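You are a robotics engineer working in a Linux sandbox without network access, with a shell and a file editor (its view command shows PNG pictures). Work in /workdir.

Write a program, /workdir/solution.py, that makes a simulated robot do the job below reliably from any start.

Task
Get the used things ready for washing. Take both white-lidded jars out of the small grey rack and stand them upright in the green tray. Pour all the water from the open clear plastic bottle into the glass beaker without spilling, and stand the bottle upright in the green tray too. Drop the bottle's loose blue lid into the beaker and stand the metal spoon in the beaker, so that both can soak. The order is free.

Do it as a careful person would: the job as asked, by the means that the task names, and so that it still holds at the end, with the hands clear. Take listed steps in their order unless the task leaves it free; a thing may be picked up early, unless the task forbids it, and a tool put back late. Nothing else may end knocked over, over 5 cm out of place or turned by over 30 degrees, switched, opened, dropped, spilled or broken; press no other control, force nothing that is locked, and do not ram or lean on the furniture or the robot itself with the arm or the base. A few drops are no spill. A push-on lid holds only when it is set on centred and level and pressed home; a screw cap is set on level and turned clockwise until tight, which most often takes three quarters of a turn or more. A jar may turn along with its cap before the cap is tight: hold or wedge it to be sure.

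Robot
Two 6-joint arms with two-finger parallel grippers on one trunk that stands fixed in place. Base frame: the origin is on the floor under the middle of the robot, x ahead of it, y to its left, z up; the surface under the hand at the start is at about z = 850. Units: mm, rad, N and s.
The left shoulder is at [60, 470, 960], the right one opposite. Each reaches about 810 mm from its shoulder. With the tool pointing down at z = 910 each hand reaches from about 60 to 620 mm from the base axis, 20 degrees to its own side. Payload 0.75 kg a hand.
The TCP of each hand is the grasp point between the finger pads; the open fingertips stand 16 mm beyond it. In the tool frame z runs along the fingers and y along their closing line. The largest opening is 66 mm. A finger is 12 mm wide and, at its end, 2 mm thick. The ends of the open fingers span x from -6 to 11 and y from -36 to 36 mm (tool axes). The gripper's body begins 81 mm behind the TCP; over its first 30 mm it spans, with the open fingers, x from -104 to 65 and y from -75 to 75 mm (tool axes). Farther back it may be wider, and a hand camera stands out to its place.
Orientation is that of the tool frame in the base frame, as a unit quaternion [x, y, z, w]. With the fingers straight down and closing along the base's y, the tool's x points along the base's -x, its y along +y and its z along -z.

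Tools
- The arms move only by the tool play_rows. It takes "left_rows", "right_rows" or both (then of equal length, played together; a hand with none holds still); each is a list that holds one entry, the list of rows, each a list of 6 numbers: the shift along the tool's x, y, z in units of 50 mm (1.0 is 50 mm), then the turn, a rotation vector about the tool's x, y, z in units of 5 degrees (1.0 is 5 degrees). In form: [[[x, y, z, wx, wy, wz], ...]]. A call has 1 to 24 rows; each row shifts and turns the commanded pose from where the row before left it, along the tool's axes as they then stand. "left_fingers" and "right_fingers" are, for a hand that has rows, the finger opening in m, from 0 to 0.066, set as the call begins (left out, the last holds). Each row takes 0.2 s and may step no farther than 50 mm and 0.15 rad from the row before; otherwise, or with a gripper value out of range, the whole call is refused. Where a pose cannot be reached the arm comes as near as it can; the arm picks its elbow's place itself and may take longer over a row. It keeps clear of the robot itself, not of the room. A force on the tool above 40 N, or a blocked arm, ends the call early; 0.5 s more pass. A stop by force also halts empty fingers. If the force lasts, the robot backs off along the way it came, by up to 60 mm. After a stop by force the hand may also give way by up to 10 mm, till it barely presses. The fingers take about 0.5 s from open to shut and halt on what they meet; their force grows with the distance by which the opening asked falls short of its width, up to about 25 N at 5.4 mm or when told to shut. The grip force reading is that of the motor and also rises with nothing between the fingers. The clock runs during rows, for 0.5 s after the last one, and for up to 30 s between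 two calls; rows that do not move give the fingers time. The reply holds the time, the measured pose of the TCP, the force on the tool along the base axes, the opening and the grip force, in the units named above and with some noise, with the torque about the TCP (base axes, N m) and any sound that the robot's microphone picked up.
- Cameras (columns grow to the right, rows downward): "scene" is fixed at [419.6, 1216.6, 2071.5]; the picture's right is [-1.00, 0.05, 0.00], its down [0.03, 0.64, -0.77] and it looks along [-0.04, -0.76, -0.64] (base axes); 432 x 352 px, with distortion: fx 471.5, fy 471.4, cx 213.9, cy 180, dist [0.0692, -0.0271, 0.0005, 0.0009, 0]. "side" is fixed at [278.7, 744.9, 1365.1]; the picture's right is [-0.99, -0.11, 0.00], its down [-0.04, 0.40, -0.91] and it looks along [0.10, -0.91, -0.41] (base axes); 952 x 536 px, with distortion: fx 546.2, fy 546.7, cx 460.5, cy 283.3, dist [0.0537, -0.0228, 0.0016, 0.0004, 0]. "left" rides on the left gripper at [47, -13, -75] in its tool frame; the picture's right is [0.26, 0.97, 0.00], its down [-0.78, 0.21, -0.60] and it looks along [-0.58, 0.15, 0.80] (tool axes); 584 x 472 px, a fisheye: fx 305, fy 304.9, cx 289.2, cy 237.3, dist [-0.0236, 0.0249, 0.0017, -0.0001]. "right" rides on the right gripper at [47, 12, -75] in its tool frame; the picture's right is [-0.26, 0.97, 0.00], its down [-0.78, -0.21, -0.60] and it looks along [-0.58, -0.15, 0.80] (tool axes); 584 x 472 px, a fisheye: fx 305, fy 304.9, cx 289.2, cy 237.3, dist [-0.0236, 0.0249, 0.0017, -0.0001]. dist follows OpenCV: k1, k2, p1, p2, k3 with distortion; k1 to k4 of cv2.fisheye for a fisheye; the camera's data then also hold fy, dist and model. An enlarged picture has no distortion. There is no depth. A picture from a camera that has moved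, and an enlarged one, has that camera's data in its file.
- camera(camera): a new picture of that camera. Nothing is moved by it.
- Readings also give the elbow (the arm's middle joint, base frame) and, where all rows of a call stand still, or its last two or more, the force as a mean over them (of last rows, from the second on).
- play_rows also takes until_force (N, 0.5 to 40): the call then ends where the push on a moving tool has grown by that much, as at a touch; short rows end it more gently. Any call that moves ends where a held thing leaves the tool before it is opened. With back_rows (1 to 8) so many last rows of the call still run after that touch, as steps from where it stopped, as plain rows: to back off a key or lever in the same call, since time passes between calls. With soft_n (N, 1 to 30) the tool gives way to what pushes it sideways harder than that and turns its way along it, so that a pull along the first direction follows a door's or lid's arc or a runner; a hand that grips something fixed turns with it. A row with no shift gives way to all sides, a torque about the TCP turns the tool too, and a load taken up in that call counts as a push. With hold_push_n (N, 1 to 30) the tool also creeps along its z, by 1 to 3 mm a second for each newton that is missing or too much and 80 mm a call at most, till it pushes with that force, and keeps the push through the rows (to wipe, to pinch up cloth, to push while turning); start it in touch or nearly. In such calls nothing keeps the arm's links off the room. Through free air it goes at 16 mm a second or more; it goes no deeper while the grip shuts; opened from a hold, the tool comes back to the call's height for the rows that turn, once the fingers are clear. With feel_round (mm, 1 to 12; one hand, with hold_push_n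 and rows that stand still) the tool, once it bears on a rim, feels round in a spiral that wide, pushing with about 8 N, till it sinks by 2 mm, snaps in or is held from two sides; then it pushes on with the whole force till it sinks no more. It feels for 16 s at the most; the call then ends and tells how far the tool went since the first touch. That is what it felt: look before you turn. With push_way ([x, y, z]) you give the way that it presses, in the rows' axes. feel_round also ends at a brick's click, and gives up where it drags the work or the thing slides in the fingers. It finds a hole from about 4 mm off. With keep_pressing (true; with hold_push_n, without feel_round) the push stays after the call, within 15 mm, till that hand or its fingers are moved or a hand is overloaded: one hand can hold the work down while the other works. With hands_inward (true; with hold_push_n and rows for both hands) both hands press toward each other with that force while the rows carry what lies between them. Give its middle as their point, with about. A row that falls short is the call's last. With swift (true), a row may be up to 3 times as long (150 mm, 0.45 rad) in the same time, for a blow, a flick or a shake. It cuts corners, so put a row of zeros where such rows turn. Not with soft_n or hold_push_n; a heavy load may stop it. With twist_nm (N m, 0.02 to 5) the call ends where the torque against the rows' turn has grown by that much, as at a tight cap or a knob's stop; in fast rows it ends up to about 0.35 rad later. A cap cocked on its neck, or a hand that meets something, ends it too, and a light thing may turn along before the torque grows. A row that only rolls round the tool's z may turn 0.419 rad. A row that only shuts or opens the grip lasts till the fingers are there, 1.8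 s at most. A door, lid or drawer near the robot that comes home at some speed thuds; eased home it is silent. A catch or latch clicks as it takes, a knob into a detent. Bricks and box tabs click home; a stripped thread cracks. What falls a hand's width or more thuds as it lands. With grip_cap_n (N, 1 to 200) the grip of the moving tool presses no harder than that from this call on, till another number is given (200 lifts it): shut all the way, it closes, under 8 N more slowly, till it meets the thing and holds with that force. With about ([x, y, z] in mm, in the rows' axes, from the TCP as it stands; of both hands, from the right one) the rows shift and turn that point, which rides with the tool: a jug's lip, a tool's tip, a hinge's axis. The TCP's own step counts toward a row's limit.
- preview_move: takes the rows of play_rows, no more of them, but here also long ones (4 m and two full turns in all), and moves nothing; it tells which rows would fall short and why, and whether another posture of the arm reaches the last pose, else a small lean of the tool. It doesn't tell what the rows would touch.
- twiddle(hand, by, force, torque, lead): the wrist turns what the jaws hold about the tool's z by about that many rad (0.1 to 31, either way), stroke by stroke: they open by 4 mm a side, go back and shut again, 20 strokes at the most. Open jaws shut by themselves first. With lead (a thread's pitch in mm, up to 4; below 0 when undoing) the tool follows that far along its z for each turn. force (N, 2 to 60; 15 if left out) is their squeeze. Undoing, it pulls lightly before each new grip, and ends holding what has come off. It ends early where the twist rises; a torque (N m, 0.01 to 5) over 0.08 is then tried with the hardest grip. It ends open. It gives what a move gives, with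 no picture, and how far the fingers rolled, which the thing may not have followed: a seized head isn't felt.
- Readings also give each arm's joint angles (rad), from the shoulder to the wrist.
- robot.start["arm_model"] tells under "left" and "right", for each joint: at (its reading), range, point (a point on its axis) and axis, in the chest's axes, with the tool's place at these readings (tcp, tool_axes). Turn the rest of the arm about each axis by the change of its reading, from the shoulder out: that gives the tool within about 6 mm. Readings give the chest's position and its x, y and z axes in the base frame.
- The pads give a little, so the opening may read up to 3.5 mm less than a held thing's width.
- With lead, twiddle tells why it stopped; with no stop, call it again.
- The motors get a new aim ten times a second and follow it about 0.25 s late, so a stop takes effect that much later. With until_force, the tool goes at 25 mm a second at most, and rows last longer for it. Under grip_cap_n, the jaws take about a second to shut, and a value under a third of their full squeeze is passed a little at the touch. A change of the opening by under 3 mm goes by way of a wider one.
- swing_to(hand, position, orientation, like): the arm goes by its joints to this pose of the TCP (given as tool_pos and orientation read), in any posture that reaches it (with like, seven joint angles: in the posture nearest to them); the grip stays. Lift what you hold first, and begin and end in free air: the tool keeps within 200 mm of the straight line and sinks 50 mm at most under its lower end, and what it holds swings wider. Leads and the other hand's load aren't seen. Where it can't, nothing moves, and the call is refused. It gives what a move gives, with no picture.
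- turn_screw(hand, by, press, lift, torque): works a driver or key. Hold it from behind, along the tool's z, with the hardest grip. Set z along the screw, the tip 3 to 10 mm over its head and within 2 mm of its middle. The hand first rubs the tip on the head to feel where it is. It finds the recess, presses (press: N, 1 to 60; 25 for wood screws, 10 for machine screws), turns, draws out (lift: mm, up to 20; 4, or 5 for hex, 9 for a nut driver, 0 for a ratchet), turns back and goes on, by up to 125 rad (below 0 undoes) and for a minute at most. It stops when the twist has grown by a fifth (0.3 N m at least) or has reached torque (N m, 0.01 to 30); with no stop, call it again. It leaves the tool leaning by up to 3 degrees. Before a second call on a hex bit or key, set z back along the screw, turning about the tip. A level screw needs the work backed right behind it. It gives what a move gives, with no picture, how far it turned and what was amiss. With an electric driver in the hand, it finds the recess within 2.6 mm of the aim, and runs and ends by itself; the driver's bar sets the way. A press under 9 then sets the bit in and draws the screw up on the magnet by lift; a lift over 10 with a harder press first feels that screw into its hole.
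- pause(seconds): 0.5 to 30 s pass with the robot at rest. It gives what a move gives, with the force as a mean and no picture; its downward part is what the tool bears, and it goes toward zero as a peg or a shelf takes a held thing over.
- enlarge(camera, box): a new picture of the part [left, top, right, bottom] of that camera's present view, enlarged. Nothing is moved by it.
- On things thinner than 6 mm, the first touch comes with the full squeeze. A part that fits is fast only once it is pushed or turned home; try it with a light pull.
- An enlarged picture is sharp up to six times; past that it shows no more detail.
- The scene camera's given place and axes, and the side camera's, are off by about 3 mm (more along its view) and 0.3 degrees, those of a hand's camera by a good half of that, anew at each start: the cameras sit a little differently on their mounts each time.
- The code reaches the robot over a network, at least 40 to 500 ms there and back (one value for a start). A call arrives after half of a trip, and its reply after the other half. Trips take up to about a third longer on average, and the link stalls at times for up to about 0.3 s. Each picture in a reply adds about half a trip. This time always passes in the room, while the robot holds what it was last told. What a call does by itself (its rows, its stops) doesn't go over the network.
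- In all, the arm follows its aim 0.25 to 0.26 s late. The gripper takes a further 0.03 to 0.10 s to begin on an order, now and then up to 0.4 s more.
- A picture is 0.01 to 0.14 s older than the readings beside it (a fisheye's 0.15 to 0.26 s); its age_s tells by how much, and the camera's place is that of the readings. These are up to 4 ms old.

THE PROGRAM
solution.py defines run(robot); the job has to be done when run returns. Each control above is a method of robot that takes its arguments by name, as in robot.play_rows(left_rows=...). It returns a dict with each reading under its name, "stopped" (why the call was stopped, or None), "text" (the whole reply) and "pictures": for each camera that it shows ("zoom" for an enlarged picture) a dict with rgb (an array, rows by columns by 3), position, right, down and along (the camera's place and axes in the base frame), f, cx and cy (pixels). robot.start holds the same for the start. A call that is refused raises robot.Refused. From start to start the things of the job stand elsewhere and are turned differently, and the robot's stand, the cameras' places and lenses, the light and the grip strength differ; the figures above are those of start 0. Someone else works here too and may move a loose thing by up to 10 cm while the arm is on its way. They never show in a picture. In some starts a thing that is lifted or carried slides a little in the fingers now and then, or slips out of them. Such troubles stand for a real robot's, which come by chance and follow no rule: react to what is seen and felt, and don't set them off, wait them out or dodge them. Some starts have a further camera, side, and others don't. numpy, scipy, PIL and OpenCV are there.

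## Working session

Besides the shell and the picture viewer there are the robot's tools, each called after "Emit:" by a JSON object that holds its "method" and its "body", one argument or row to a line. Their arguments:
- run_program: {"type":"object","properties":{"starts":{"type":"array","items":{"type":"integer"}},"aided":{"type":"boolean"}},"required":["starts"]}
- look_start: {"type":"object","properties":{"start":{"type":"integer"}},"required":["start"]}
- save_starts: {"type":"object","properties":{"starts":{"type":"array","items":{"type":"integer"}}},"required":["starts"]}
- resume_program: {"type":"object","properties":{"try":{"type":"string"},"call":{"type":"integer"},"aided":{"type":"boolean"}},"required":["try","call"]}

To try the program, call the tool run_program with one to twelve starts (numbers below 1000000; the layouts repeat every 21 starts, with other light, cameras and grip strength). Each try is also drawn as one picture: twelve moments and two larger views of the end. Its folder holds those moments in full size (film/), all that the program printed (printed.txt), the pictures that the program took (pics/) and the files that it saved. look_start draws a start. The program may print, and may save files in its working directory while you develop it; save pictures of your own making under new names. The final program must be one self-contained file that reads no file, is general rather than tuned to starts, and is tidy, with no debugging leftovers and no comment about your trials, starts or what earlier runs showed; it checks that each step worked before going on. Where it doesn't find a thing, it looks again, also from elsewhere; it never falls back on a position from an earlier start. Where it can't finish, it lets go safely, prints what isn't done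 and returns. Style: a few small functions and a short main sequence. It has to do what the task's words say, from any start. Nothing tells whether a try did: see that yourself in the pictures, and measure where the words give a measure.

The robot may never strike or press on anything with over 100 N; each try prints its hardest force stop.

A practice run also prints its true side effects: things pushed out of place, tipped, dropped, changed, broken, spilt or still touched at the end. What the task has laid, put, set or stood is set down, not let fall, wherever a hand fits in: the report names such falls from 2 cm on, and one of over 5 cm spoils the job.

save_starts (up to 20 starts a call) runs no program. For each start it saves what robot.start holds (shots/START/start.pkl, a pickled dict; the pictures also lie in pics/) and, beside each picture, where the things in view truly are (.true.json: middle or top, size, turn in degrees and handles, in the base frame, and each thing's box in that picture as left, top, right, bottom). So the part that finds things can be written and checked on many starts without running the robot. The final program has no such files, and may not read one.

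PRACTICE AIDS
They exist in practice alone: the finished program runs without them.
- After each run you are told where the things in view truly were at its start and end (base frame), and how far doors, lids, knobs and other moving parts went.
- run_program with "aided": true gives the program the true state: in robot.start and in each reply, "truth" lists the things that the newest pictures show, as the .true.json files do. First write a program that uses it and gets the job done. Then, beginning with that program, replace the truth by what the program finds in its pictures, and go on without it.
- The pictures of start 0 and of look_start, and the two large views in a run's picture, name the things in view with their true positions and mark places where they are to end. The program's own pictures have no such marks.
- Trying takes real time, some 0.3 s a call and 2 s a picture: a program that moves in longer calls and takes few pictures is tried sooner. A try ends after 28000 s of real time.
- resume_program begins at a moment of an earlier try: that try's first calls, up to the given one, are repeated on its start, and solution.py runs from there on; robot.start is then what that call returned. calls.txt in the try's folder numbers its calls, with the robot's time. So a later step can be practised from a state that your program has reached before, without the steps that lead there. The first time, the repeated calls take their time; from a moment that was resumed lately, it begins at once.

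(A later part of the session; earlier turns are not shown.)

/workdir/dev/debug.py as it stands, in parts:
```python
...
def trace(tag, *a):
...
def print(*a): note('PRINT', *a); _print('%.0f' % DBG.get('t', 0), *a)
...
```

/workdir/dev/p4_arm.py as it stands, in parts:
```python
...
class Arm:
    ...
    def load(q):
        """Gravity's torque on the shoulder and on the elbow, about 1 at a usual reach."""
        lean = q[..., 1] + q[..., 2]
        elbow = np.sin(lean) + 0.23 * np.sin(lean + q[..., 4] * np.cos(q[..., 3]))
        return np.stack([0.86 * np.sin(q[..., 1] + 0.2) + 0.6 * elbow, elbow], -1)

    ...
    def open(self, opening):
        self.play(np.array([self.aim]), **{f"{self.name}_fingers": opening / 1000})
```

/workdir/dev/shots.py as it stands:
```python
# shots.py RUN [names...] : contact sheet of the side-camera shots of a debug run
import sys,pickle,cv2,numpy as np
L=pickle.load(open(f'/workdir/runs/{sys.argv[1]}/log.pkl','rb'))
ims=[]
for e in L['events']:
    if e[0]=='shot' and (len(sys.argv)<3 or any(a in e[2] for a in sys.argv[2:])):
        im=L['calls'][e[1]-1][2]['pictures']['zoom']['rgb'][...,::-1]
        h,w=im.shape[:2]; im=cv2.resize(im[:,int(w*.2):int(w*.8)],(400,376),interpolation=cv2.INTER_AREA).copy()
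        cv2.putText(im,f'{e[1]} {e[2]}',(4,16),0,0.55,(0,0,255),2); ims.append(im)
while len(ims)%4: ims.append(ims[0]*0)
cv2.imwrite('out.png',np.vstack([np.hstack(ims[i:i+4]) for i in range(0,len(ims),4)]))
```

Emit:
{"method": "run_program", "body": {
  "starts": [1,2,3,4],
  "aided": true
}}

```text
start 1: the program ran to its end; ended at 348 s after 172 calls; force stops 0; side effects: none; picture: runs/009_start1/film.png
truly, at the start (base frame, mm): rinse water bottle middle [538.0, -228.0, 897.0], turned -179.0 degrees; lab beaker middle [407.0, 11.0, 897.0], turned 14.0 degrees; jar tray top [563.0, -72.0, 854.0], turned -79.0 degrees; slurry jar middle [451.0, 230.0, 878.0], turned -90.0 degrees; sample jar middle [451.0, 150.0, 878.0], turned -50.0 degrees; water bottle lid middle [370.0, 90.0, 855.0], turned -90.0 degrees; powder spoon middle [384.0, -237.0, 857.0], turned 124.0 degrees; ethanol pump middle [645.0, 500.0, 1046.0], slid to -0.0 (shut 0.0, open 20.0); jar lid middle [451.0, 230.0, 901.0], turned -90.0 degrees; ethanol dispenser middle [621.0, 500.0, 936.0], turned -90.0 degrees; jar lid middle [451.0, 150.0, 901.0], turned -50.0 degrees
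truly, at the end (base frame, mm): rinse water bottle middle [567.0, -101.0, 901.0], turned 98.0 degrees; lab beaker middle [407.0, 11.0, 897.0], turned 14.0 degrees; jar tray top [563.0, -72.0, 854.0], turned -79.0 degrees; slurry jar middle [585.0, -34.0, 878.0], turned -78.0 degrees; sample jar middle [548.0, -7.0, 878.0], turned -122.0 degrees; water bottle lid middle [408.0, 1.0, 859.0], turned -128.0 degrees; powder spoon middle [428.0, 24.0, 929.0], turned -153.0 degrees
truly, parts that move: ethanol pump slides from 0 (shut) to 20 (open) mm: -0 at the start, -0 to -0 on the way, -0 at the end; lab balance tare button slides from 0 (shut) to 2 (open) mm: -0 at the start, -0 to -0 on the way, -0 at the end; mixer start button slides from 0 (shut) to 4 (open) mm: -0 at the start, -0 to -0 on the way, -0 at the end; mixer time dial turns from 0 (shut) to 90 (open) degrees: 0 at the start, 0 to 0 on the way, 0 at the end; emergency stop button slides from 0 (shut) to 8 (open) mm: 0 at the start, 0 to 0 on the way, 0 at the end; mixer hood turns from 0 (shut) to 80 (open) degrees: -0 at the start, -0 to -0 on the way, -0 at the end; cell light switch turns from 0 (shut) to 90 (open) degrees: 90 at the start, 90 to 90 on the way, 90 at the end; cell power switch turns from 0 (shut) to 90 (open) degrees: 90 at the start, 90 to 90 on the way, 90 at the end
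robot time 348, real 853, calls 172

start 2: the program ran to its end; ended at 385 s after 189 calls; force stops 4, the hardest at 68 N; side effects: none; picture: runs/009_start2/film.png
truly, at the start (base frame, mm): rinse water bottle middle [536.0, -131.0, 897.0], turned 82.0 degrees; lab beaker middle [456.0, 89.0, 897.0], turned -51.0 degrees; jar tray top [630.0, 159.0, 854.0], turned -96.0 degrees; slurry jar middle [401.0, 280.0, 878.0], turned -90.0 degrees; sample jar middle [401.0, 200.0, 878.0], turned -50.0 degrees; water bottle lid middle [320.0, 140.0, 855.0], turned -90.0 degrees; powder spoon middle [347.0, -215.0, 857.0], turned 75.0 degrees; emergency stop button middle [580.0, -440.0, 1093.0], slid to 0.0 (shut 0.0, open 8.0); jar lid middle [401.0, 200.0, 901.0], turned -50.0 degrees; jar lid middle [401.0, 280.0, 901.0], turned -90.0 degrees; mixer hood middle [500.0, -645.0, 977.0], turned to -0.0 degrees (shut 0.0, open 80.0); cell power switch middle [598.0, -440.0, 1016.0], turned to 90.0 degrees (shut 0.0, open 90.0); mixer start button middle [384.0, -653.0, 890.0], slid to -0.0 (shut 0.0, open 4.0); cell light switch middle [597.0, -385.0, 1016.0], turned to 90.0 degrees (shut 0.0, open 90.0); mixer cup middle [500.0, -645.0, 940.0], turned to -0.0 degrees (shut 0.0, open 360.0); mixer time dial middle [379.0, -694.0, 888.0], turned to 0.0 degrees (shut 0.0, open 90.0)
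truly, at the end (base frame, mm): rinse water bottle middle [655.0, 127.0, 901.0], turned 70.0 degrees; lab beaker middle [456.0, 89.0, 897.0], turned -51.0 degrees; jar tray top [630.0, 159.0, 854.0], turned -96.0 degrees; slurry jar middle [603.0, 192.0, 878.0], turned -54.0 degrees; sample jar middle [667.0, 222.0, 878.0], turned -122.0 degrees; water bottle lid middle [465.0, 80.0, 894.0], turned -78.0 degrees; powder spoon middle [336.0, -210.0, 857.0], turned 75.0 degrees; mixer time dial middle [379.0, -694.0, 888.0], turned to 0.0 degrees (shut 0.0, open 90.0); mixer start button middle [384.0, -653.0, 890.0], slid to -0.0 (shut 0.0, open 4.0); lab balance side door middle [490.0, 929.0, 1042.0], slid to 0.0 (shut 0.0, open 108.0)
truly, parts that move: emergency stop button slides from 0 (shut) to 8 (open) mm: 0 at the start, 0 to 0 on the way, 0 at the end; mixer hood turns from 0 (shut) to 80 (open) degrees: -0 at the start, -0 to -0 on the way, -0 at the end; cell power switch turns from 0 (shut) to 90 (open) degrees: 90 at the start, 90 to 90 on the way, 90 at the end; mixer start button slides from 0 (shut) to 4 (open) mm: -0 at the start, -0 to -0 on the way, -0 at the end; cell light switch turns from 0 (shut) to 90 (open) degrees: 90 at the start, 90 to 90 on the way, 90 at the end; mixer cup turns from 0 (shut) to 360 (open) degrees: -0 at the start, -0 to -0 on the way, -0 at the end; mixer time dial turns from 0 (shut) to 90 (open) degrees: 0 at the start, 0 to 0 on the way, 0 at the end; next button slides from 0 (shut) to 4 (open) mm: -0 at the start, -0 to -0 on the way, -0 at the end
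327 Trouble with: stand the spoon in the beaker: the fingers missed the spoon
342 Trouble with: stand the spoon in the beaker: the fingers missed the spoon
357 Trouble with: stand the spoon in the beaker: the fingers missed the spoon
372 Trouble with: stand the spoon in the beaker: the fingers missed the spoon
376 Not done: stand the spoon in the beaker
robot time 385, real 883, calls 189

start 3: the program ran to its end; ended at 320 s after 160 calls; force stops 0; side effects: none; picture: runs/009_start3/film.png
truly, at the start (base frame, mm): rinse water bottle middle [570.0, -86.0, 897.0], turned -106.0 degrees; lab beaker middle [377.0, -59.0, 897.0], turned -11.0 degrees; jar tray top [590.0, 134.0, 854.0], turned 96.0 degrees; slurry jar middle [401.0, 230.0, 878.0], turned -90.0 degrees; sample jar middle [401.0, 150.0, 878.0], turned -50.0 degrees; water bottle lid middle [320.0, 90.0, 855.0], turned -90.0 degrees; powder spoon middle [342.0, -347.0, 857.0], turned -172.0 degrees; ethanol pump middle [595.0, 500.0, 1046.0], slid to -0.0 (shut 0.0, open 20.0); jar lid middle [401.0, 230.0, 901.0], turned -90.0 degrees; ethanol dispenser middle [571.0, 500.0, 936.0], turned -90.0 degrees; jar lid middle [401.0, 150.0, 901.0], turned -50.0 degrees; back button middle [602.0, -325.0, 1018.0], slid to -0.0 (shut 0.0, open 4.0); ball pot middle [600.0, 395.0, 880.0], turned -90.0 degrees
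truly, at the end (base frame, mm): rinse water bottle middle [571.0, 73.0, 901.0], turned -95.0 degrees; lab beaker middle [377.0, -59.0, 897.0], turned -11.0 degrees; jar tray top [590.0, 133.0, 854.0], turned 96.0 degrees; slurry jar middle [611.0, 201.0, 878.0], turned -18.0 degrees; sample jar middle [556.0, 162.0, 878.0], turned -14.0 degrees; water bottle lid middle [379.0, -66.0, 859.0], turned -128.0 degrees; powder spoon middle [396.0, -44.0, 929.0], turned -144.0 degrees; mixer time dial middle [379.0, -744.0, 888.0], turned to 0.0 degrees (shut 0.0, open 90.0); mixer start button middle [384.0, -703.0, 890.0], slid to -0.0 (shut 0.0, open 4.0); lab balance side door middle [490.0, 879.0, 1042.0], slid to 0.0 (shut 0.0, open 108.0)
truly, parts that move: ethanol pump slides from 0 (shut) to 20 (open) mm: -0 at the start, -0 to -0 on the way, -0 at the end; back button slides from 0 (shut) to 4 (open) mm: -0 at the start, -0 to -0 on the way, -0 at the end; lab balance tare button slides from 0 (shut) to 2 (open) mm: -0 at the start, -0 to -0 on the way, -0 at the end; lab balance side door slides from 0 (shut) to 108 (open) mm: 0 at the start, 0 to 0 on the way, 0 at the end; mixer start button slides from 0 (shut) to 4 (open) mm: -0 at the start, -0 to -0 on the way, -0 at the end; mixer time dial turns from 0 (shut) to 90 (open) degrees: 0 at the start, 0 to 0 on the way, 0 at the end; mixer hood turns from 0 (shut) to 80 (open) degrees: -0 at the start, -0 to -0 on the way, -0 at the end; mixer cup turns from 0 (shut) to 360 (open) degrees: -0 at the start, -0 to -0 on the way, -0 at the end
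133 Trouble with: stand the bottle in the tray: the bottle is not seen standing
robot time 320, real 799, calls 160

start 4: the program ran to its end; ended at 359 s after 178 calls; force stops 2, the hardest at 40 N; side effects: none; picture: runs/009_start4/film.png
truly, at the start (base frame, mm): rinse water bottle middle [525.0, -202.0, 897.0], turned -112.0 degrees; lab beaker middle [310.0, -52.0, 897.0], turned 94.0 degrees; jar tray top [596.0, 31.0, 854.0], turned -104.0 degrees; slurry jar middle [401.0, 180.0, 878.0], turned -90.0 degrees; sample jar middle [401.0, 100.0, 878.0], turned -50.0 degrees; water bottle lid middle [320.0, 40.0, 855.0], turned -90.0 degrees; powder spoon middle [301.0, -184.0, 857.0], turned -62.0 degrees; emergency stop button middle [580.0, -540.0, 1093.0], slid to 0.0 (shut 0.0, open 8.0); ethanol pump middle [595.0, 450.0, 1046.0], slid to -0.0 (shut 0.0, open 20.0); cell light switch middle [597.0, -485.0, 1016.0], turned to 90.0 degrees (shut 0.0, open 90.0); next button middle [602.0, -430.0, 1018.0], slid to -0.0 (shut 0.0, open 4.0); cell power switch middle [598.0, -540.0, 1016.0], turned to 90.0 degrees (shut 0.0, open 90.0); back button middle [602.0, -375.0, 1018.0], slid to -0.0 (shut 0.0, open 4.0); crucible middle [533.0, -495.0, 872.0], turned -90.0 degrees; crucible middle [533.0, -540.0, 872.0], turned -53.0 degrees; ethanol dispenser middle [571.0, 450.0, 936.0], turned -90.0 degrees
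truly, at the end (base frame, mm): rinse water bottle middle [582.0, -15.0, 901.0], turned 7.0 degrees; lab beaker middle [310.0, -52.0, 897.0], turned 94.0 degrees; jar tray top [596.0, 31.0, 854.0], turned -105.0 degrees; slurry jar middle [632.0, 53.0, 878.0], turned -127.0 degrees; sample jar middle [574.0, 69.0, 878.0], turned 11.0 degrees; water bottle lid middle [312.0, -56.0, 894.0], turned -102.0 degrees; powder spoon middle [290.0, -187.0, 857.0], turned -74.0 degrees; lab balance tare button middle [371.0, 870.0, 911.0], slid to -0.0 (shut 0.0, open 2.0); mixer time dial middle [379.0, -794.0, 888.0], turned to 0.0 degrees (shut 0.0, open 90.0); mixer start button middle [384.0, -753.0, 890.0], slid to -0.0 (shut 0.0, open 4.0); lab balance side door middle [490.0, 829.0, 1042.0], slid to 0.0 (shut 0.0, open 108.0)
truly, parts that move: emergency stop button slides from 0 (shut) to 8 (open) mm: 0 at the start, 0 to 0 on the way, 0 at the end; ethanol pump slides from 0 (shut) to 20 (open) mm: -0 at the start, -0 to -0 on the way, -0 at the end; cell light switch turns from 0 (shut) to 90 (open) degrees: 90 at the start, 90 to 90 on the way, 90 at the end; next button slides from 0 (shut) to 4 (open) mm: -0 at the start, -0 to -0 on the way, -0 at the end; cell power switch turns from 0 (shut) to 90 (open) degrees: 90 at the start, 90 to 90 on the way, 90 at the end; back button slides from 0 (shut) to 4 (open) mm: -0 at the start, -0 to -0 on the way, -0 at the end; lab balance tare button slides from 0 (shut) to 2 (open) mm: -0 at the start, -0 to -0 on the way, -0 at the end; mixer hood turns from 0 (shut) to 80 (open) degrees: -0 at the start, -0 to -0 on the way, -0 at the end
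311 Trouble with: stand the spoon in the beaker: the fingers missed the spoon
robot time 359, real 871, calls 178
```

```bash
cd /workdir/runs; cat > ../dev/tr.sh <<'E'
#!/bin/sh
# concise trace
for r in "$@"; do echo "== $r"; grep -v -e '   see ' -e '   errors' -e ' look ' -e 'trouble$' /workdir/runs/$r/trace.txt | awk '!s[$0]++' | sed -e 's/ q \[.*//' -e 's/  */ /g' | cut -c1-170; done
E
chmod +x ../dev/tr.sh; ../dev/tr.sh 009_start2 009_start4
```

```text
== 009_start2
 15.7 seek tray 0.70 d1243 [627.3 168.9 852. ]
 15.7 seek rack 0.50 d1307 [413.7 250.9 852. ]
 15.7 seek beaker 0.60 d1199 [452.2 93.3 852. ]
 15.7 seek lid 0.83 d1256 [312.6 148.9 852. ]
 15.7 seek first jar 0.59 d1284 [394.2 212.9 852. ]
 15.7 seek second jar 0.54 d1339 [394.2 293.9 852. ]
 15.7 seek bottle 0.56 d1071 [ 531.3 -126.8 852. ]
 15.7 seek spoon 0.76 d1057 [ 340.1 -210.6 852. ]
 15.7 plan bottle left cost 11.1 pitch 32 h 42 flip 1
 49.6 plan bottle right cost 15.8 pitch 25 h 42 flip -1
 81.1 grasp bottle call 28 at [ 531.5 -126. 892. ] miss [ 0.3 -0.9 -2.5] rot 0.4 w 47.2
 81.1 truth rinse water bottle [534.0, -130.0, 897.0] tilt 0 in hand [-6.2 -3.4 -4.6]
 96.6 pour bottle call 35 at [399.5 135.2 979.1] miss [-0.3 -0.7 -5.1] rot 0.8 w 47.2
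 96.6 truth rinse water bottle [410.0, 126.0, 984.0] tilt 60 in hand [-14.7 1.1 -8.4]
103.9 pour bottle call 38 at [400.4 134.5 985.3] miss [-0.4 -0.9 -7.6] rot 0.7 w 47.2
103.9 truth rinse water bottle [413.0, 123.0, 983.0] tilt 89 in hand [-13.7 4. -10.2]
114.3 pour bottle call 42 at [ 422.1 118.7 1013.3] miss [ 0.2 -0.2 -2.7] rot 0.7 w 46.9
114.3 truth rinse water bottle [434.0, 108.0, 1008.0] tilt 134 in hand [ -9.3 7.1 -10.9]
133.9 tray inf [-58.5 -23.5 4. ]
143.1 stand bottle call 52 at [330. 35. 888.] miss [ 0.2 -1.7 -0.8] rot 0.5 w 46.9
143.1 truth rinse water bottle [336.0, 28.0, 898.0] tilt 0 in hand [-7.8 -6.3 -8.9]
149.2 seek beaker 0.30 d274 lat 2.7 dep -12.5 [447.4 85.3 852. ]
149.2 plan bottle left cost 3.0 pitch 40 h 42 flip 1
182.8 TRUE moved call 68 rinse water bottle [336. 29. 897.] -> [337. 26. 898.] tilt 0
182.8 grasp bottle call 68 at [329.2 36.6 892. ] miss [ 0.6 -0. -0.8] rot 0.2 w 48.8
182.8 truth rinse water bottle [337.0, 26.0, 898.0] tilt 0 in hand [ -6.6 -12.6 -2.6]
188.8 tray 1.3635279371987805 [-29.2 -23.5 4. ]
198.1 stand bottle call 76 at [646.5 140. 892. ] miss [1.6 1. 3.7] rot 0.4 w 48.8
198.1 truth rinse water bottle [656.0, 127.0, 901.0] tilt 1 in hand [-10.9 -12. 4.7]
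204.7 plan first jar left cost 3.5 pitch 52 h 46 flip 1
217.6 grasp first jar call 88 at [394.8 210.7 900. ] miss [-0.2 0.8 -1.8] rot 0.3 w 32.7
217.6 truth sample jar [400.0, 201.0, 878.0] tilt 0 in hand [ 13.9 -11.8 14.8]
223.4 tray 2.7888258661668344 [ 65.7 -30.7 4. ]
231.5 TRUE moved call 95 sample jar [670. 221. 921.] -> [667. 222. 878.] tilt 0
231.5 stand first jar call 95 at [662.6 232.9 896. ] miss [-0.7 1. -1. ] rot 0.4 w 32.7
231.5 truth sample jar [668.0, 222.0, 878.0] tilt 0 in hand [ 0.9 -6. 20.8]
237.8 plan second jar left cost 0.8 pitch 66 h 46 flip 1
249.3 grasp second jar call 107 at [394.6 290.6 900. ] miss [-1.4 -0.5 -1.3] rot 0.3 w 33.0
249.3 truth slurry jar [400.0, 279.0, 878.0] tilt 0 in hand [-3.3 -2.3 24.1]
255.7 tray 0.18425878050536262 [32.9 30.7 4. ]
262.0 stand second jar call 114 at [597.2 206.5 896. ] miss [ 0.7 -1.4 2.1] rot 0.5 w 33.0
262.0 truth slurry jar [603.0, 192.0, 878.0] tilt 0 in hand [ 1.4 -11.7 21.5]
268.5 plan lid left cost 8.9 pitch 75 h 17 flip 1
278.4 grasp lid call 125 at [311.1 152.9 866.3] miss [-0.6 0.2 2.1] rot 0.1 w 37.0
278.4 truth water bottle lid [319.0, 139.0, 856.0] tilt 0 in hand [-12.4 -3.1 16.1]
290.6 drop lid call 132 at [449.8 100.8 966.3] miss [ 0.2 -0.3 -3.3] rot 0.3 w 37.0
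290.6 truth water bottle lid [459.0, 86.0, 951.0] tilt 0 in hand [-12.1 -6.4 15.6]
292.7 TRUE moved call 134 water bottle lid [459. 86. 951.] -> [463. 79. 873.] tilt 14
297.2 plan spoon right cost 7.1 pitch 78 h 17 flip 1
322.9 STOP call 147 play_rows stopped in row 1 (right hand): the force on the tool passed its limit at 42 N (the readings are from after the stop); the commanded pose is 
322.9 TRUE moved call 147 powder spoon [ 347. -215. 857.] -> [ 340. -211. 857.] tilt 18
322.9 grasp spoon call 147 at [ 327.2 -257.5 863.1] miss [0.5 2. 7.5] rot 2.8 w 22.4
322.9 truth powder spoon [340.0, -211.0, 857.0] tilt 18 in hand [-42.2 -2.1 23. ]
326.7 PRINT Trouble with: stand the spoon in the beaker: the fingers missed the spoon
330.4 plan spoon right cost 6.6 pitch 78 h 17 flip 1
338.2 STOP call 158 play_rows stopped in row 1 (right hand): the force on the tool passed its limit at 42 N (the readings are from after the stop); the commanded pose is 
338.2 grasp spoon call 158 at [ 321.7 -262.7 863.1] miss [-1.1 3. 9. ] rot 1.7 w 45.9
338.2 truth powder spoon [338.0, -211.0, 857.0] tilt 18 in hand [-46.5 -5.4 26.6]
342.0 PRINT Trouble with: stand the spoon in the beaker: the fingers missed the spoon
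345.8 plan spoon right cost 6.6 pitch 78 h 17 flip 1
353.2 STOP call 169 play_rows stopped in row 1 (right hand): the force on the tool passed its limit at 68 N (the readings are from after the stop); the commanded pose is 
353.2 grasp spoon call 169 at [ 321.9 -257.4 863.1] miss [-1.7 4.9 9.6] rot 4.5 w 56.4
353.2 truth powder spoon [336.0, -210.0, 857.0] tilt 18 in hand [-39.8 -8.9 25.1]
356.8 PRINT Trouble with: stand the spoon in the beaker: the fingers missed the spoon
360.5 plan spoon right cost 6.6 pitch 78 h 17 flip 1
368.1 STOP call 180 play_rows stopped in row 1 (right hand): the force on the tool passed its limit at 41 N (the readings are from after the stop); the commanded pose is 
368.1 grasp spoon call 180 at [ 321.8 -253.6 863.2] miss [2.1 4. 8.9] rot 2.7 w 45.2
368.1 truth powder spoon [336.0, -210.0, 857.0] tilt 18 in hand [-36.8 -1.2 24.3]
371.8 PRINT Trouble with: stand the spoon in the beaker: the fingers missed the spoon
375.6 PRINT Not done: stand the spoon in the beaker
== 009_start4
 12.3 seek tray 0.89 d1234 [590.8 29.5 852. ]
 12.3 seek rack 0.51 d1191 [416.1 138.9 852. ]
 12.3 seek beaker 0.70 d1043 [304.4 -52.8 852. ]
 12.3 seek lid 0.84 d1091 [314.7 38. 852. ]
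 12.3 seek first jar 0.63 d1206 [398.5 180.7 852. ]
 12.3 seek second jar 0.59 d1162 [398.3 101.4 852. ]
 12.3 seek bottle 0.59 d1105 [ 519.7 -203.9 852. ]
 12.3 seek spoon 0.60 d988 [ 295.2 -184.9 852. ]
 12.3 plan bottle right cost 3.8 pitch 40 h 42 flip 1
 45.0 plan bottle right cost 3.3 pitch 40 h 42 flip 1
 57.4 grasp bottle call 25 at [ 520.8 -203.3 892. ] miss [ 1.1 1.4 -0.6] rot 0.2 w 49.4
 57.4 truth rinse water bottle [526.0, -201.0, 897.0] tilt 0 in hand [-5.6 3.7 -2. ]
 75.0 pour bottle call 32 at [243.1 -36.8 979.1] miss [ 1.5 -2.5 -1. ] rot 0.9 w 49.4
 75.0 truth rinse water bottle [250.0, -40.0, 980.0] tilt 59 in hand [-5.1 -0.5 -2.8]
 81.5 pour bottle call 35 at [244.2 -37.1 985.3] miss [-0. -0.8 -2.3] rot 0.7 w 49.4
 81.5 truth rinse water bottle [251.0, -39.0, 983.0] tilt 89 in hand [-5.4 0.1 -4.3]
 91.8 pour bottle call 39 at [ 270.4 -42.6 1013.3] miss [-0.1 0.2 -0.7] rot 0.2 w 49.0
 91.8 truth rinse water bottle [276.0, -43.0, 1009.0] tilt 134 in hand [-4.7 1.4 -4.7]
106.9 tray 1.3150988625778068 [-58.5 0. 4. ]
117.2 stand bottle call 48 at [578.7 -26.4 892. ] miss [ 0.8 -0.3 6.1] rot 0.9 w 49.0
117.2 truth rinse water bottle [583.0, -26.0, 901.0] tilt 0 in hand [-3.3 -3.1 -0.4]
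122.8 plan bottle right cost 2.1 pitch 40 h 42 flip 1
136.6 grasp bottle call 61 at [576. -33.6 896. ] miss [-1. 0.6 1.4] rot 0.4 w 49.8
136.6 truth rinse water bottle [581.0, -26.0, 901.0] tilt 0 in hand [-8.2 -3.5 4.2]
143.9 tray 0.794584276323585 [-58.5 0. 4. ]
150.6 stand bottle call 68 at [576.7 -24. 892. ] miss [-1.2 1.2 4.7] rot 0.4 w 49.8
150.6 truth rinse water bottle [582.0, -15.0, 901.0] tilt 0 in hand [-9.4 -3.8 4.4]
156.4 plan first jar left cost 3.5 pitch 40 h 46 flip 1
185.8 seek first jar 0.29 d260 lat 46.9 dep -23.6 [379. 131.8 852. ]
185.8 plan first jar left cost 4.1 pitch 40 h 46 flip 1
197.3 grasp first jar call 90 at [396.4 179.8 900. ] miss [-2.1 0. -2.5] rot 0.6 w 33.1
197.3 truth slurry jar [399.0, 179.0, 879.0] tilt 2 in hand [11. 0. 15.6]
203.3 tray 3.053909966068606 [ 32.9 -30.7 4. ]
213.7 stand first jar call 98 at [629.8 55.2 896. ] miss [-1.7 -1. 1.6] rot 0.4 w 33.1
213.7 truth slurry jar [631.0, 53.0, 878.0] tilt 1 in hand [13.1 1.5 14.7]
220.4 plan second jar left cost 2.5 pitch 52 h 46 flip 1
230.2 grasp second jar call 109 at [396.9 99.9 900. ] miss [ 1.6 -2.2 0.5] rot 0.4 w 33.1
230.2 truth sample jar [402.0, 98.0, 879.0] tilt 0 in hand [13.2 3.5 16.9]
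237.8 tray 2.117626116203071 [32.8 30.7 4. ]
244.0 TRUE moved call 116 sample jar [571. 72. 916.] -> [574. 69. 878.] tilt 1
244.0 stand second jar call 116 at [570.3 70.3 896. ] miss [ 1.3 -0.8 1.6] rot 0.6 w 33.1
244.0 truth slurry jar [632.0, 53.0, 878.0] tilt 0 in hand [-36.6 9.7 53.6]
244.0 truth sample jar [574.0, 70.0, 878.0] tilt 1 in hand [10.5 1.6 16.6]
250.1 plan lid left cost 9.2 pitch 60 h 17 flip 1
260.4 TRUE moved call 127 water bottle lid [320. 40. 855.] -> [318. 38. 856.] tilt 0
260.4 grasp lid call 127 at [310.1 44.2 866.3] miss [ 0.8 -3.6 3.1] rot 0.6 w 36.5
260.4 truth water bottle lid [318.0, 38.0, 856.0] tilt 0 in hand [ 0.6 2.2 15.2]
272.2 drop lid call 134 at [301.5 -44.5 966.3] miss [ 0.8 -2.1 3. ] rot 0.4 w 36.5
272.2 truth water bottle lid [308.0, -50.0, 956.0] tilt 0 in hand [ 1.2 1.9 14.7]
274.3 TRUE moved call 136 water bottle lid [308. -50. 956.] -> [310. -56. 875.] tilt 18
278.9 plan spoon right cost 11.3 pitch 90 h 16 flip 1
307.1 STOP call 149 play_rows stopped in row 1 (right hand): the force on the tool passed its limit at 40 N (the readings are from after the stop); the commanded pose is 
307.1 grasp spoon call 149 at [ 275.8 -143.8 862. ] miss [-3.7 -0.4 6.3] rot 0.7 w 46.4
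307.1 truth powder spoon [301.0, -184.0, 857.0] tilt 0 in hand [ 46.6 -15.7 11.4]
310.8 PRINT Trouble with: stand the spoon in the beaker: the fingers missed the spoon
314.8 plan spoon right cost 10.7 pitch 90 h 16 flip 1
322.2 STOP call 160 play_rows stopped in row 1 (right hand): the force on the tool passed its limit at 40 N (the readings are from after the stop); the commanded pose is 
322.2 TRUE moved call 160 powder spoon [ 301. -184. 857.] -> [ 290. -187. 857.] tilt 0
322.2 grasp spoon call 160 at [ 275.8 -143.5 862. ] miss [-1.9 2.7 6.9] rot 0.9 w 13.3
322.2 truth powder spoon [290.0, -187.0, 857.0] tilt 0 in hand [49.1 -1.8 11.3]
334.4 dip spoon call 166 at [ 313.8 -28.3 1090.7] miss [-2. 1. -2.8] rot 0.5 w 13.3
338.1 dip spoon call 168 at [307.7 -47.2 977.5] miss [-0.6 1.2 -0.3] rot 0.4 w 13.3
```

```bash
cd /workdir/dev; python3 shots.py 009_start2 spoon lid; cp out.png o1.png; python3 shots.py 009_start4 spoon lid; python3 -c "
import cv2,numpy as np
cv2.imwrite('out.png',np.vstack([cv2.imread('o1.png'),cv2.imread('out.png')]))"
```

```text
(no output)
```

View /workdir/dev/out.png

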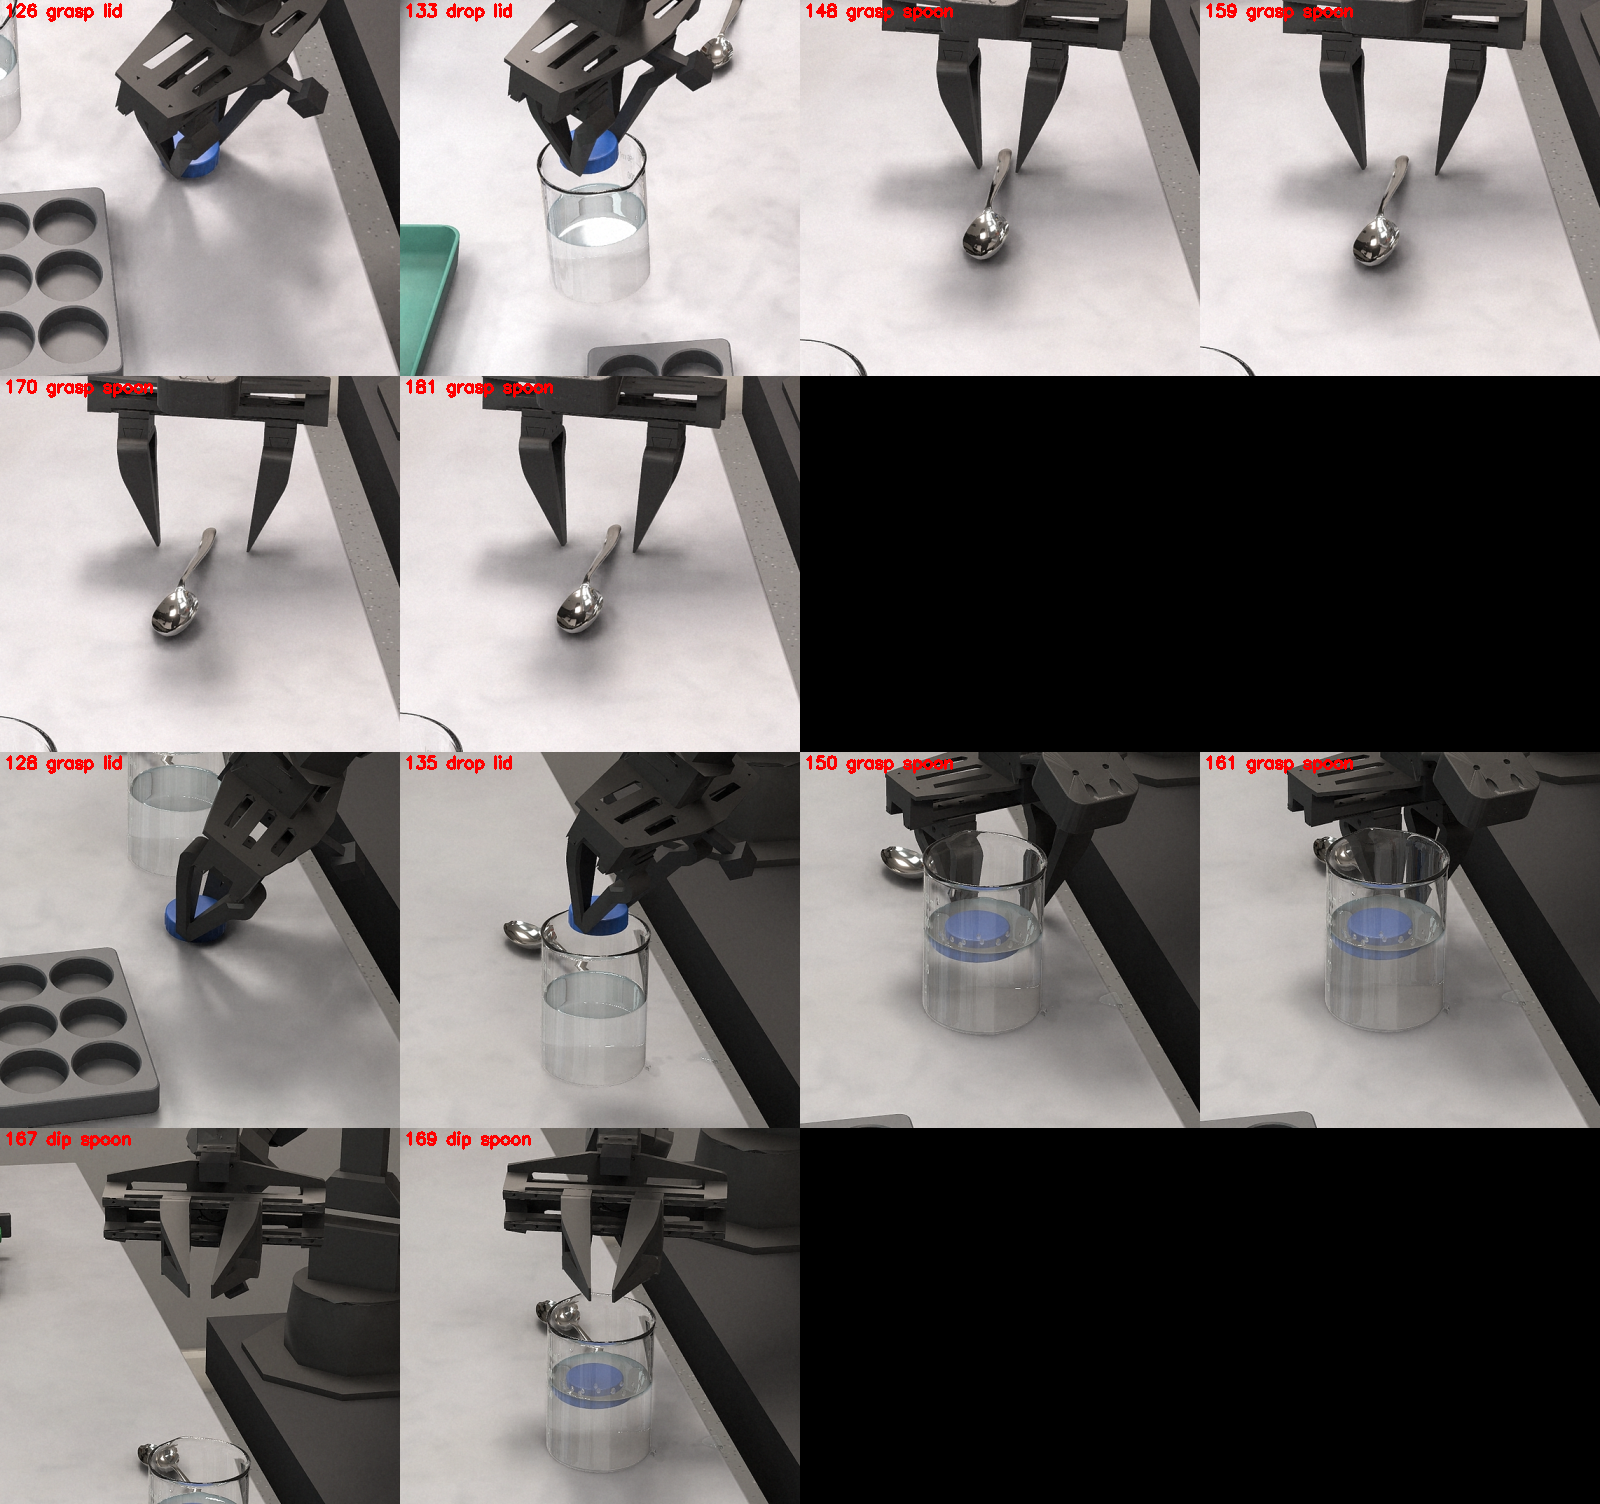

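```bash
cd /workdir/dev; for s in 1 2 3 4; do python3 shots.py 009_start$s pour "grasp bottle"; cp out.png o$s.png; done; python3 -c "
import cv2,numpy as np
cv2.imwrite('out.png',np.vstack([cv2.imread(f'o{s}.png')[:376] for s in (1,2,3,4)]))"
```

```text
(no output)
```

View /workdir/dev/out.png

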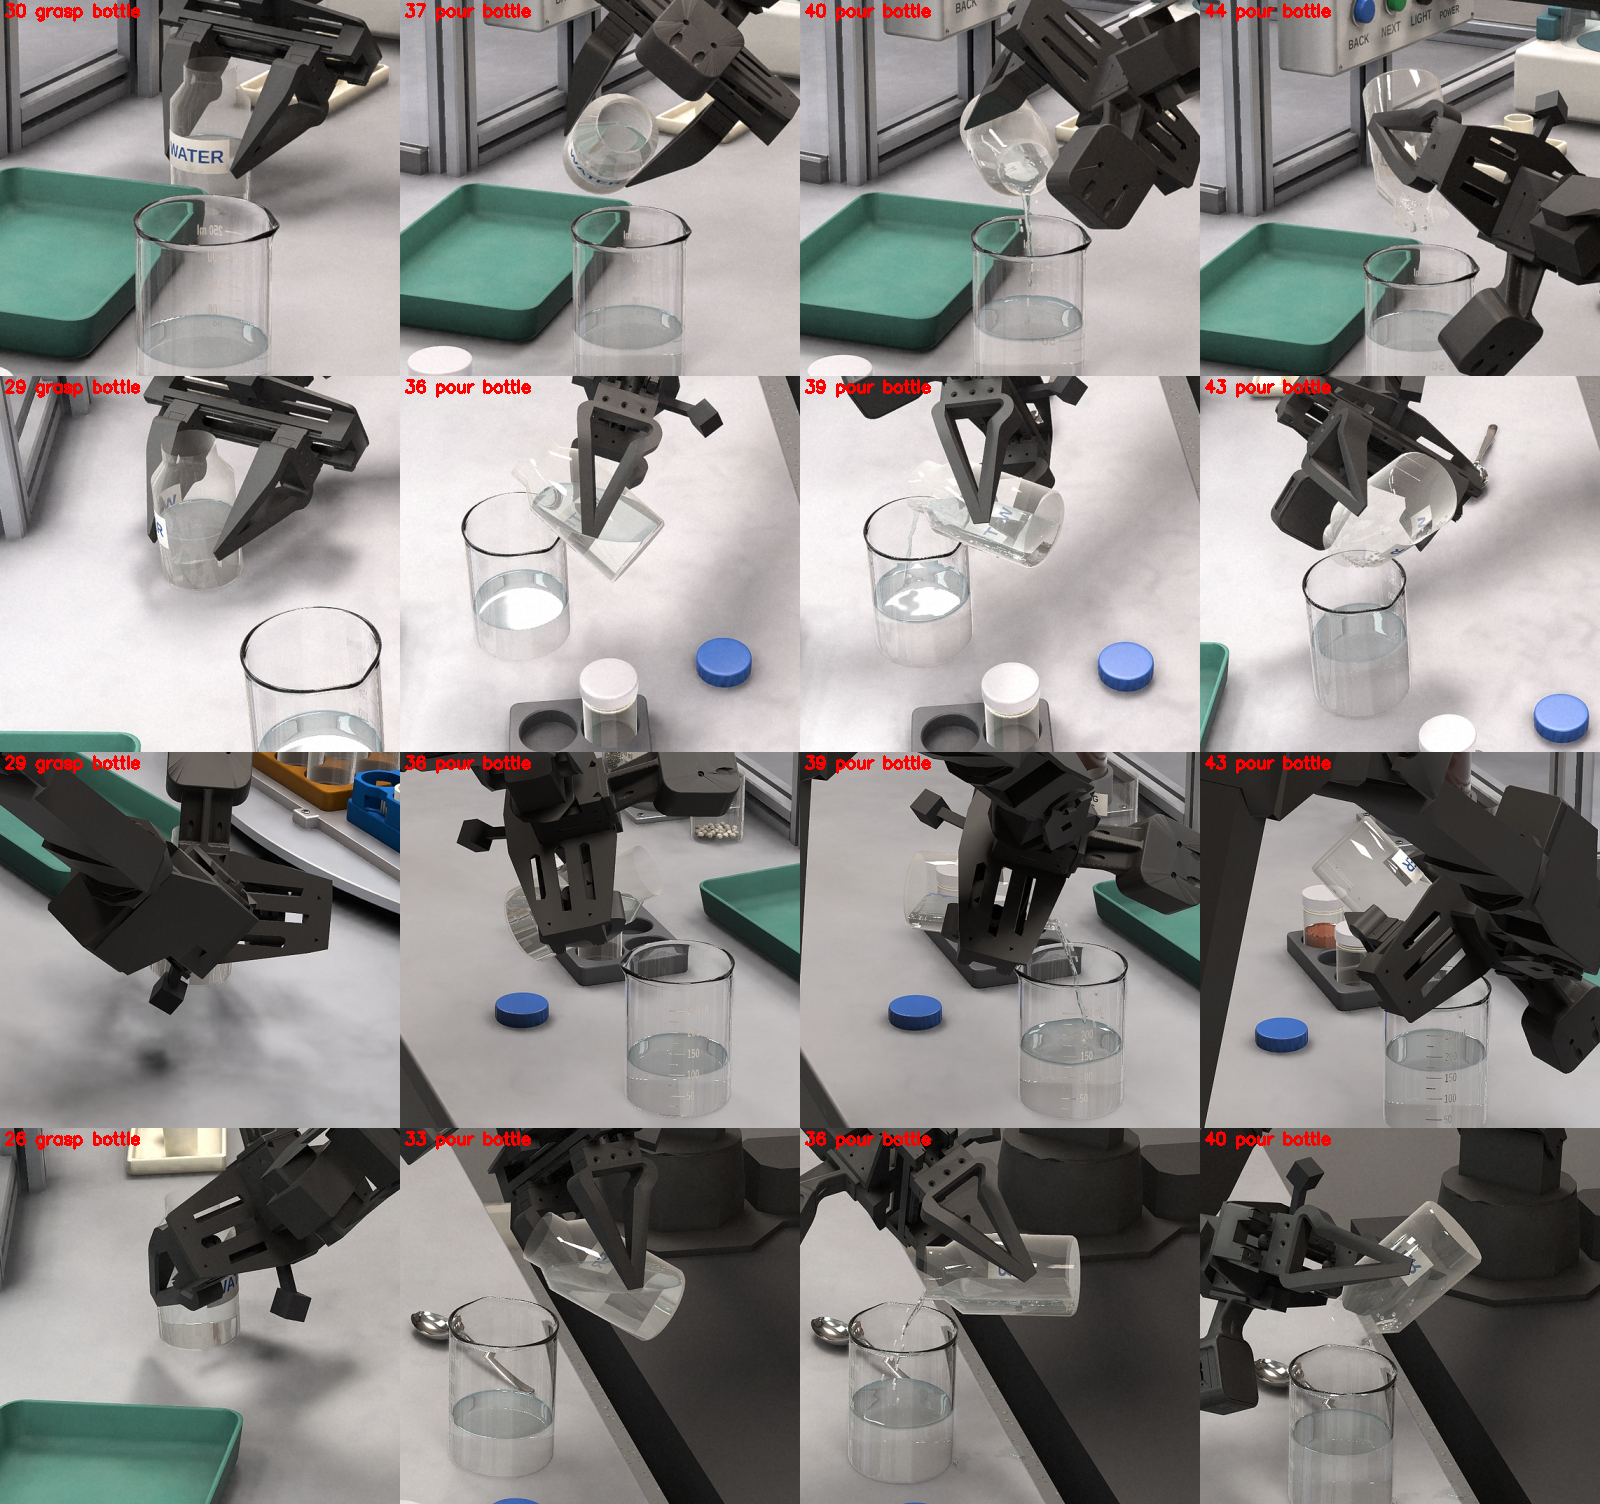

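```bash
cd /workdir/dev; python3 - <<'E'
import pickle,cv2,numpy as np
L=pickle.load(open('/workdir/runs/009_start4/log.pkl','rb'))
ims=[L['calls'][n-1][2]['pictures']['zoom']['rgb'][...,::-1][:,150:800] for n in (36,40,135)]
cv2.imwrite('out.png',np.hstack(ims))
for n in range(30,45): 
    c=L['calls'][n]; print(n+1,c[0],c[2].get('t'), c[2]['text'].split('\n')[-1][:100] if c[0]!='enlarge' else '')
print([t for t in L['calls'][39][2]['truth'] if 'beaker' in t['name'] or 'bottle' in t['name']])
E
```

```text
31 play_rows 70.2 chest axes: [[1.0, 0.0, 0.0], [0.0, 1.0, 0.0], [0.0, 0.0, 1.0]]
32 play_rows 75.0 chest axes: [[1.0, 0.0, 0.0], [0.0, 1.0, 0.0], [0.0, 0.0, 1.0]]
33 enlarge None 
34 play_rows 80.7 chest axes: [[1.0, 0.0, 0.0], [0.0, 1.0, 0.0], [0.0, 0.0, 1.0]]
35 play_rows 81.5 chest axes: [[1.0, 0.0, 0.0], [0.0, 1.0, 0.0], [0.0, 0.0, 1.0]]
36 enlarge None 
37 play_rows 87.1 chest axes: [[1.0, 0.0, 0.0], [0.0, 1.0, 0.0], [0.0, 0.0, 1.0]]
38 play_rows 88.2 chest axes: [[1.0, 0.0, 0.0], [0.0, 1.0, 0.0], [0.0, 0.0, 1.0]]
39 pause 91.8 chest axes: [[1.0, 0.0, 0.0], [0.0, 1.0, 0.0], [0.0, 0.0, 1.0]]
40 enlarge None 
41 play_rows 97.5 chest axes: [[1.0, 0.0, 0.0], [0.0, 1.0, 0.0], [0.0, 0.0, 1.0]]
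42 play_rows 100.3 chest axes: [[1.0, 0.0, 0.0], [0.0, 1.0, 0.0], [0.0, 0.0, 1.0]]
43 play_rows 105.7 chest axes: [[1.0, 0.0, 0.0], [0.0, 1.0, 0.0], [0.0, 0.0, 1.0]]
44 pause 106.9 chest axes: [[1.0, 0.0, 0.0], [0.0, 1.0, 0.0], [0.0, 0.0, 1.0]]
45 camera None taken
[{'name': 'rinse water bottle', 'centre': [276.0, -43.0, 1009.0], 'size': [51.0, 51.0, 94.0], 'yaw': -164.0, 'tilt': 134, 'foot_top_z': [953.0, 1065.0]}, {'name': 'lab beaker', 'centre': [310.0, -52.0, 897.0], 'size': [75.0, 71.0, 95.0], 'yaw': 94.0, 'tilt': 0, 'foot_top_z': [850.0, 945.0]}, {'name': 'water bottle lid', 'centre': [320.0, 40.0, 855.0], 'size': [38.0, 38.0, 11.0], 'yaw': -90.0, 'tilt': 0, 'foot_top_z': [850.0, 861.0]}]
```

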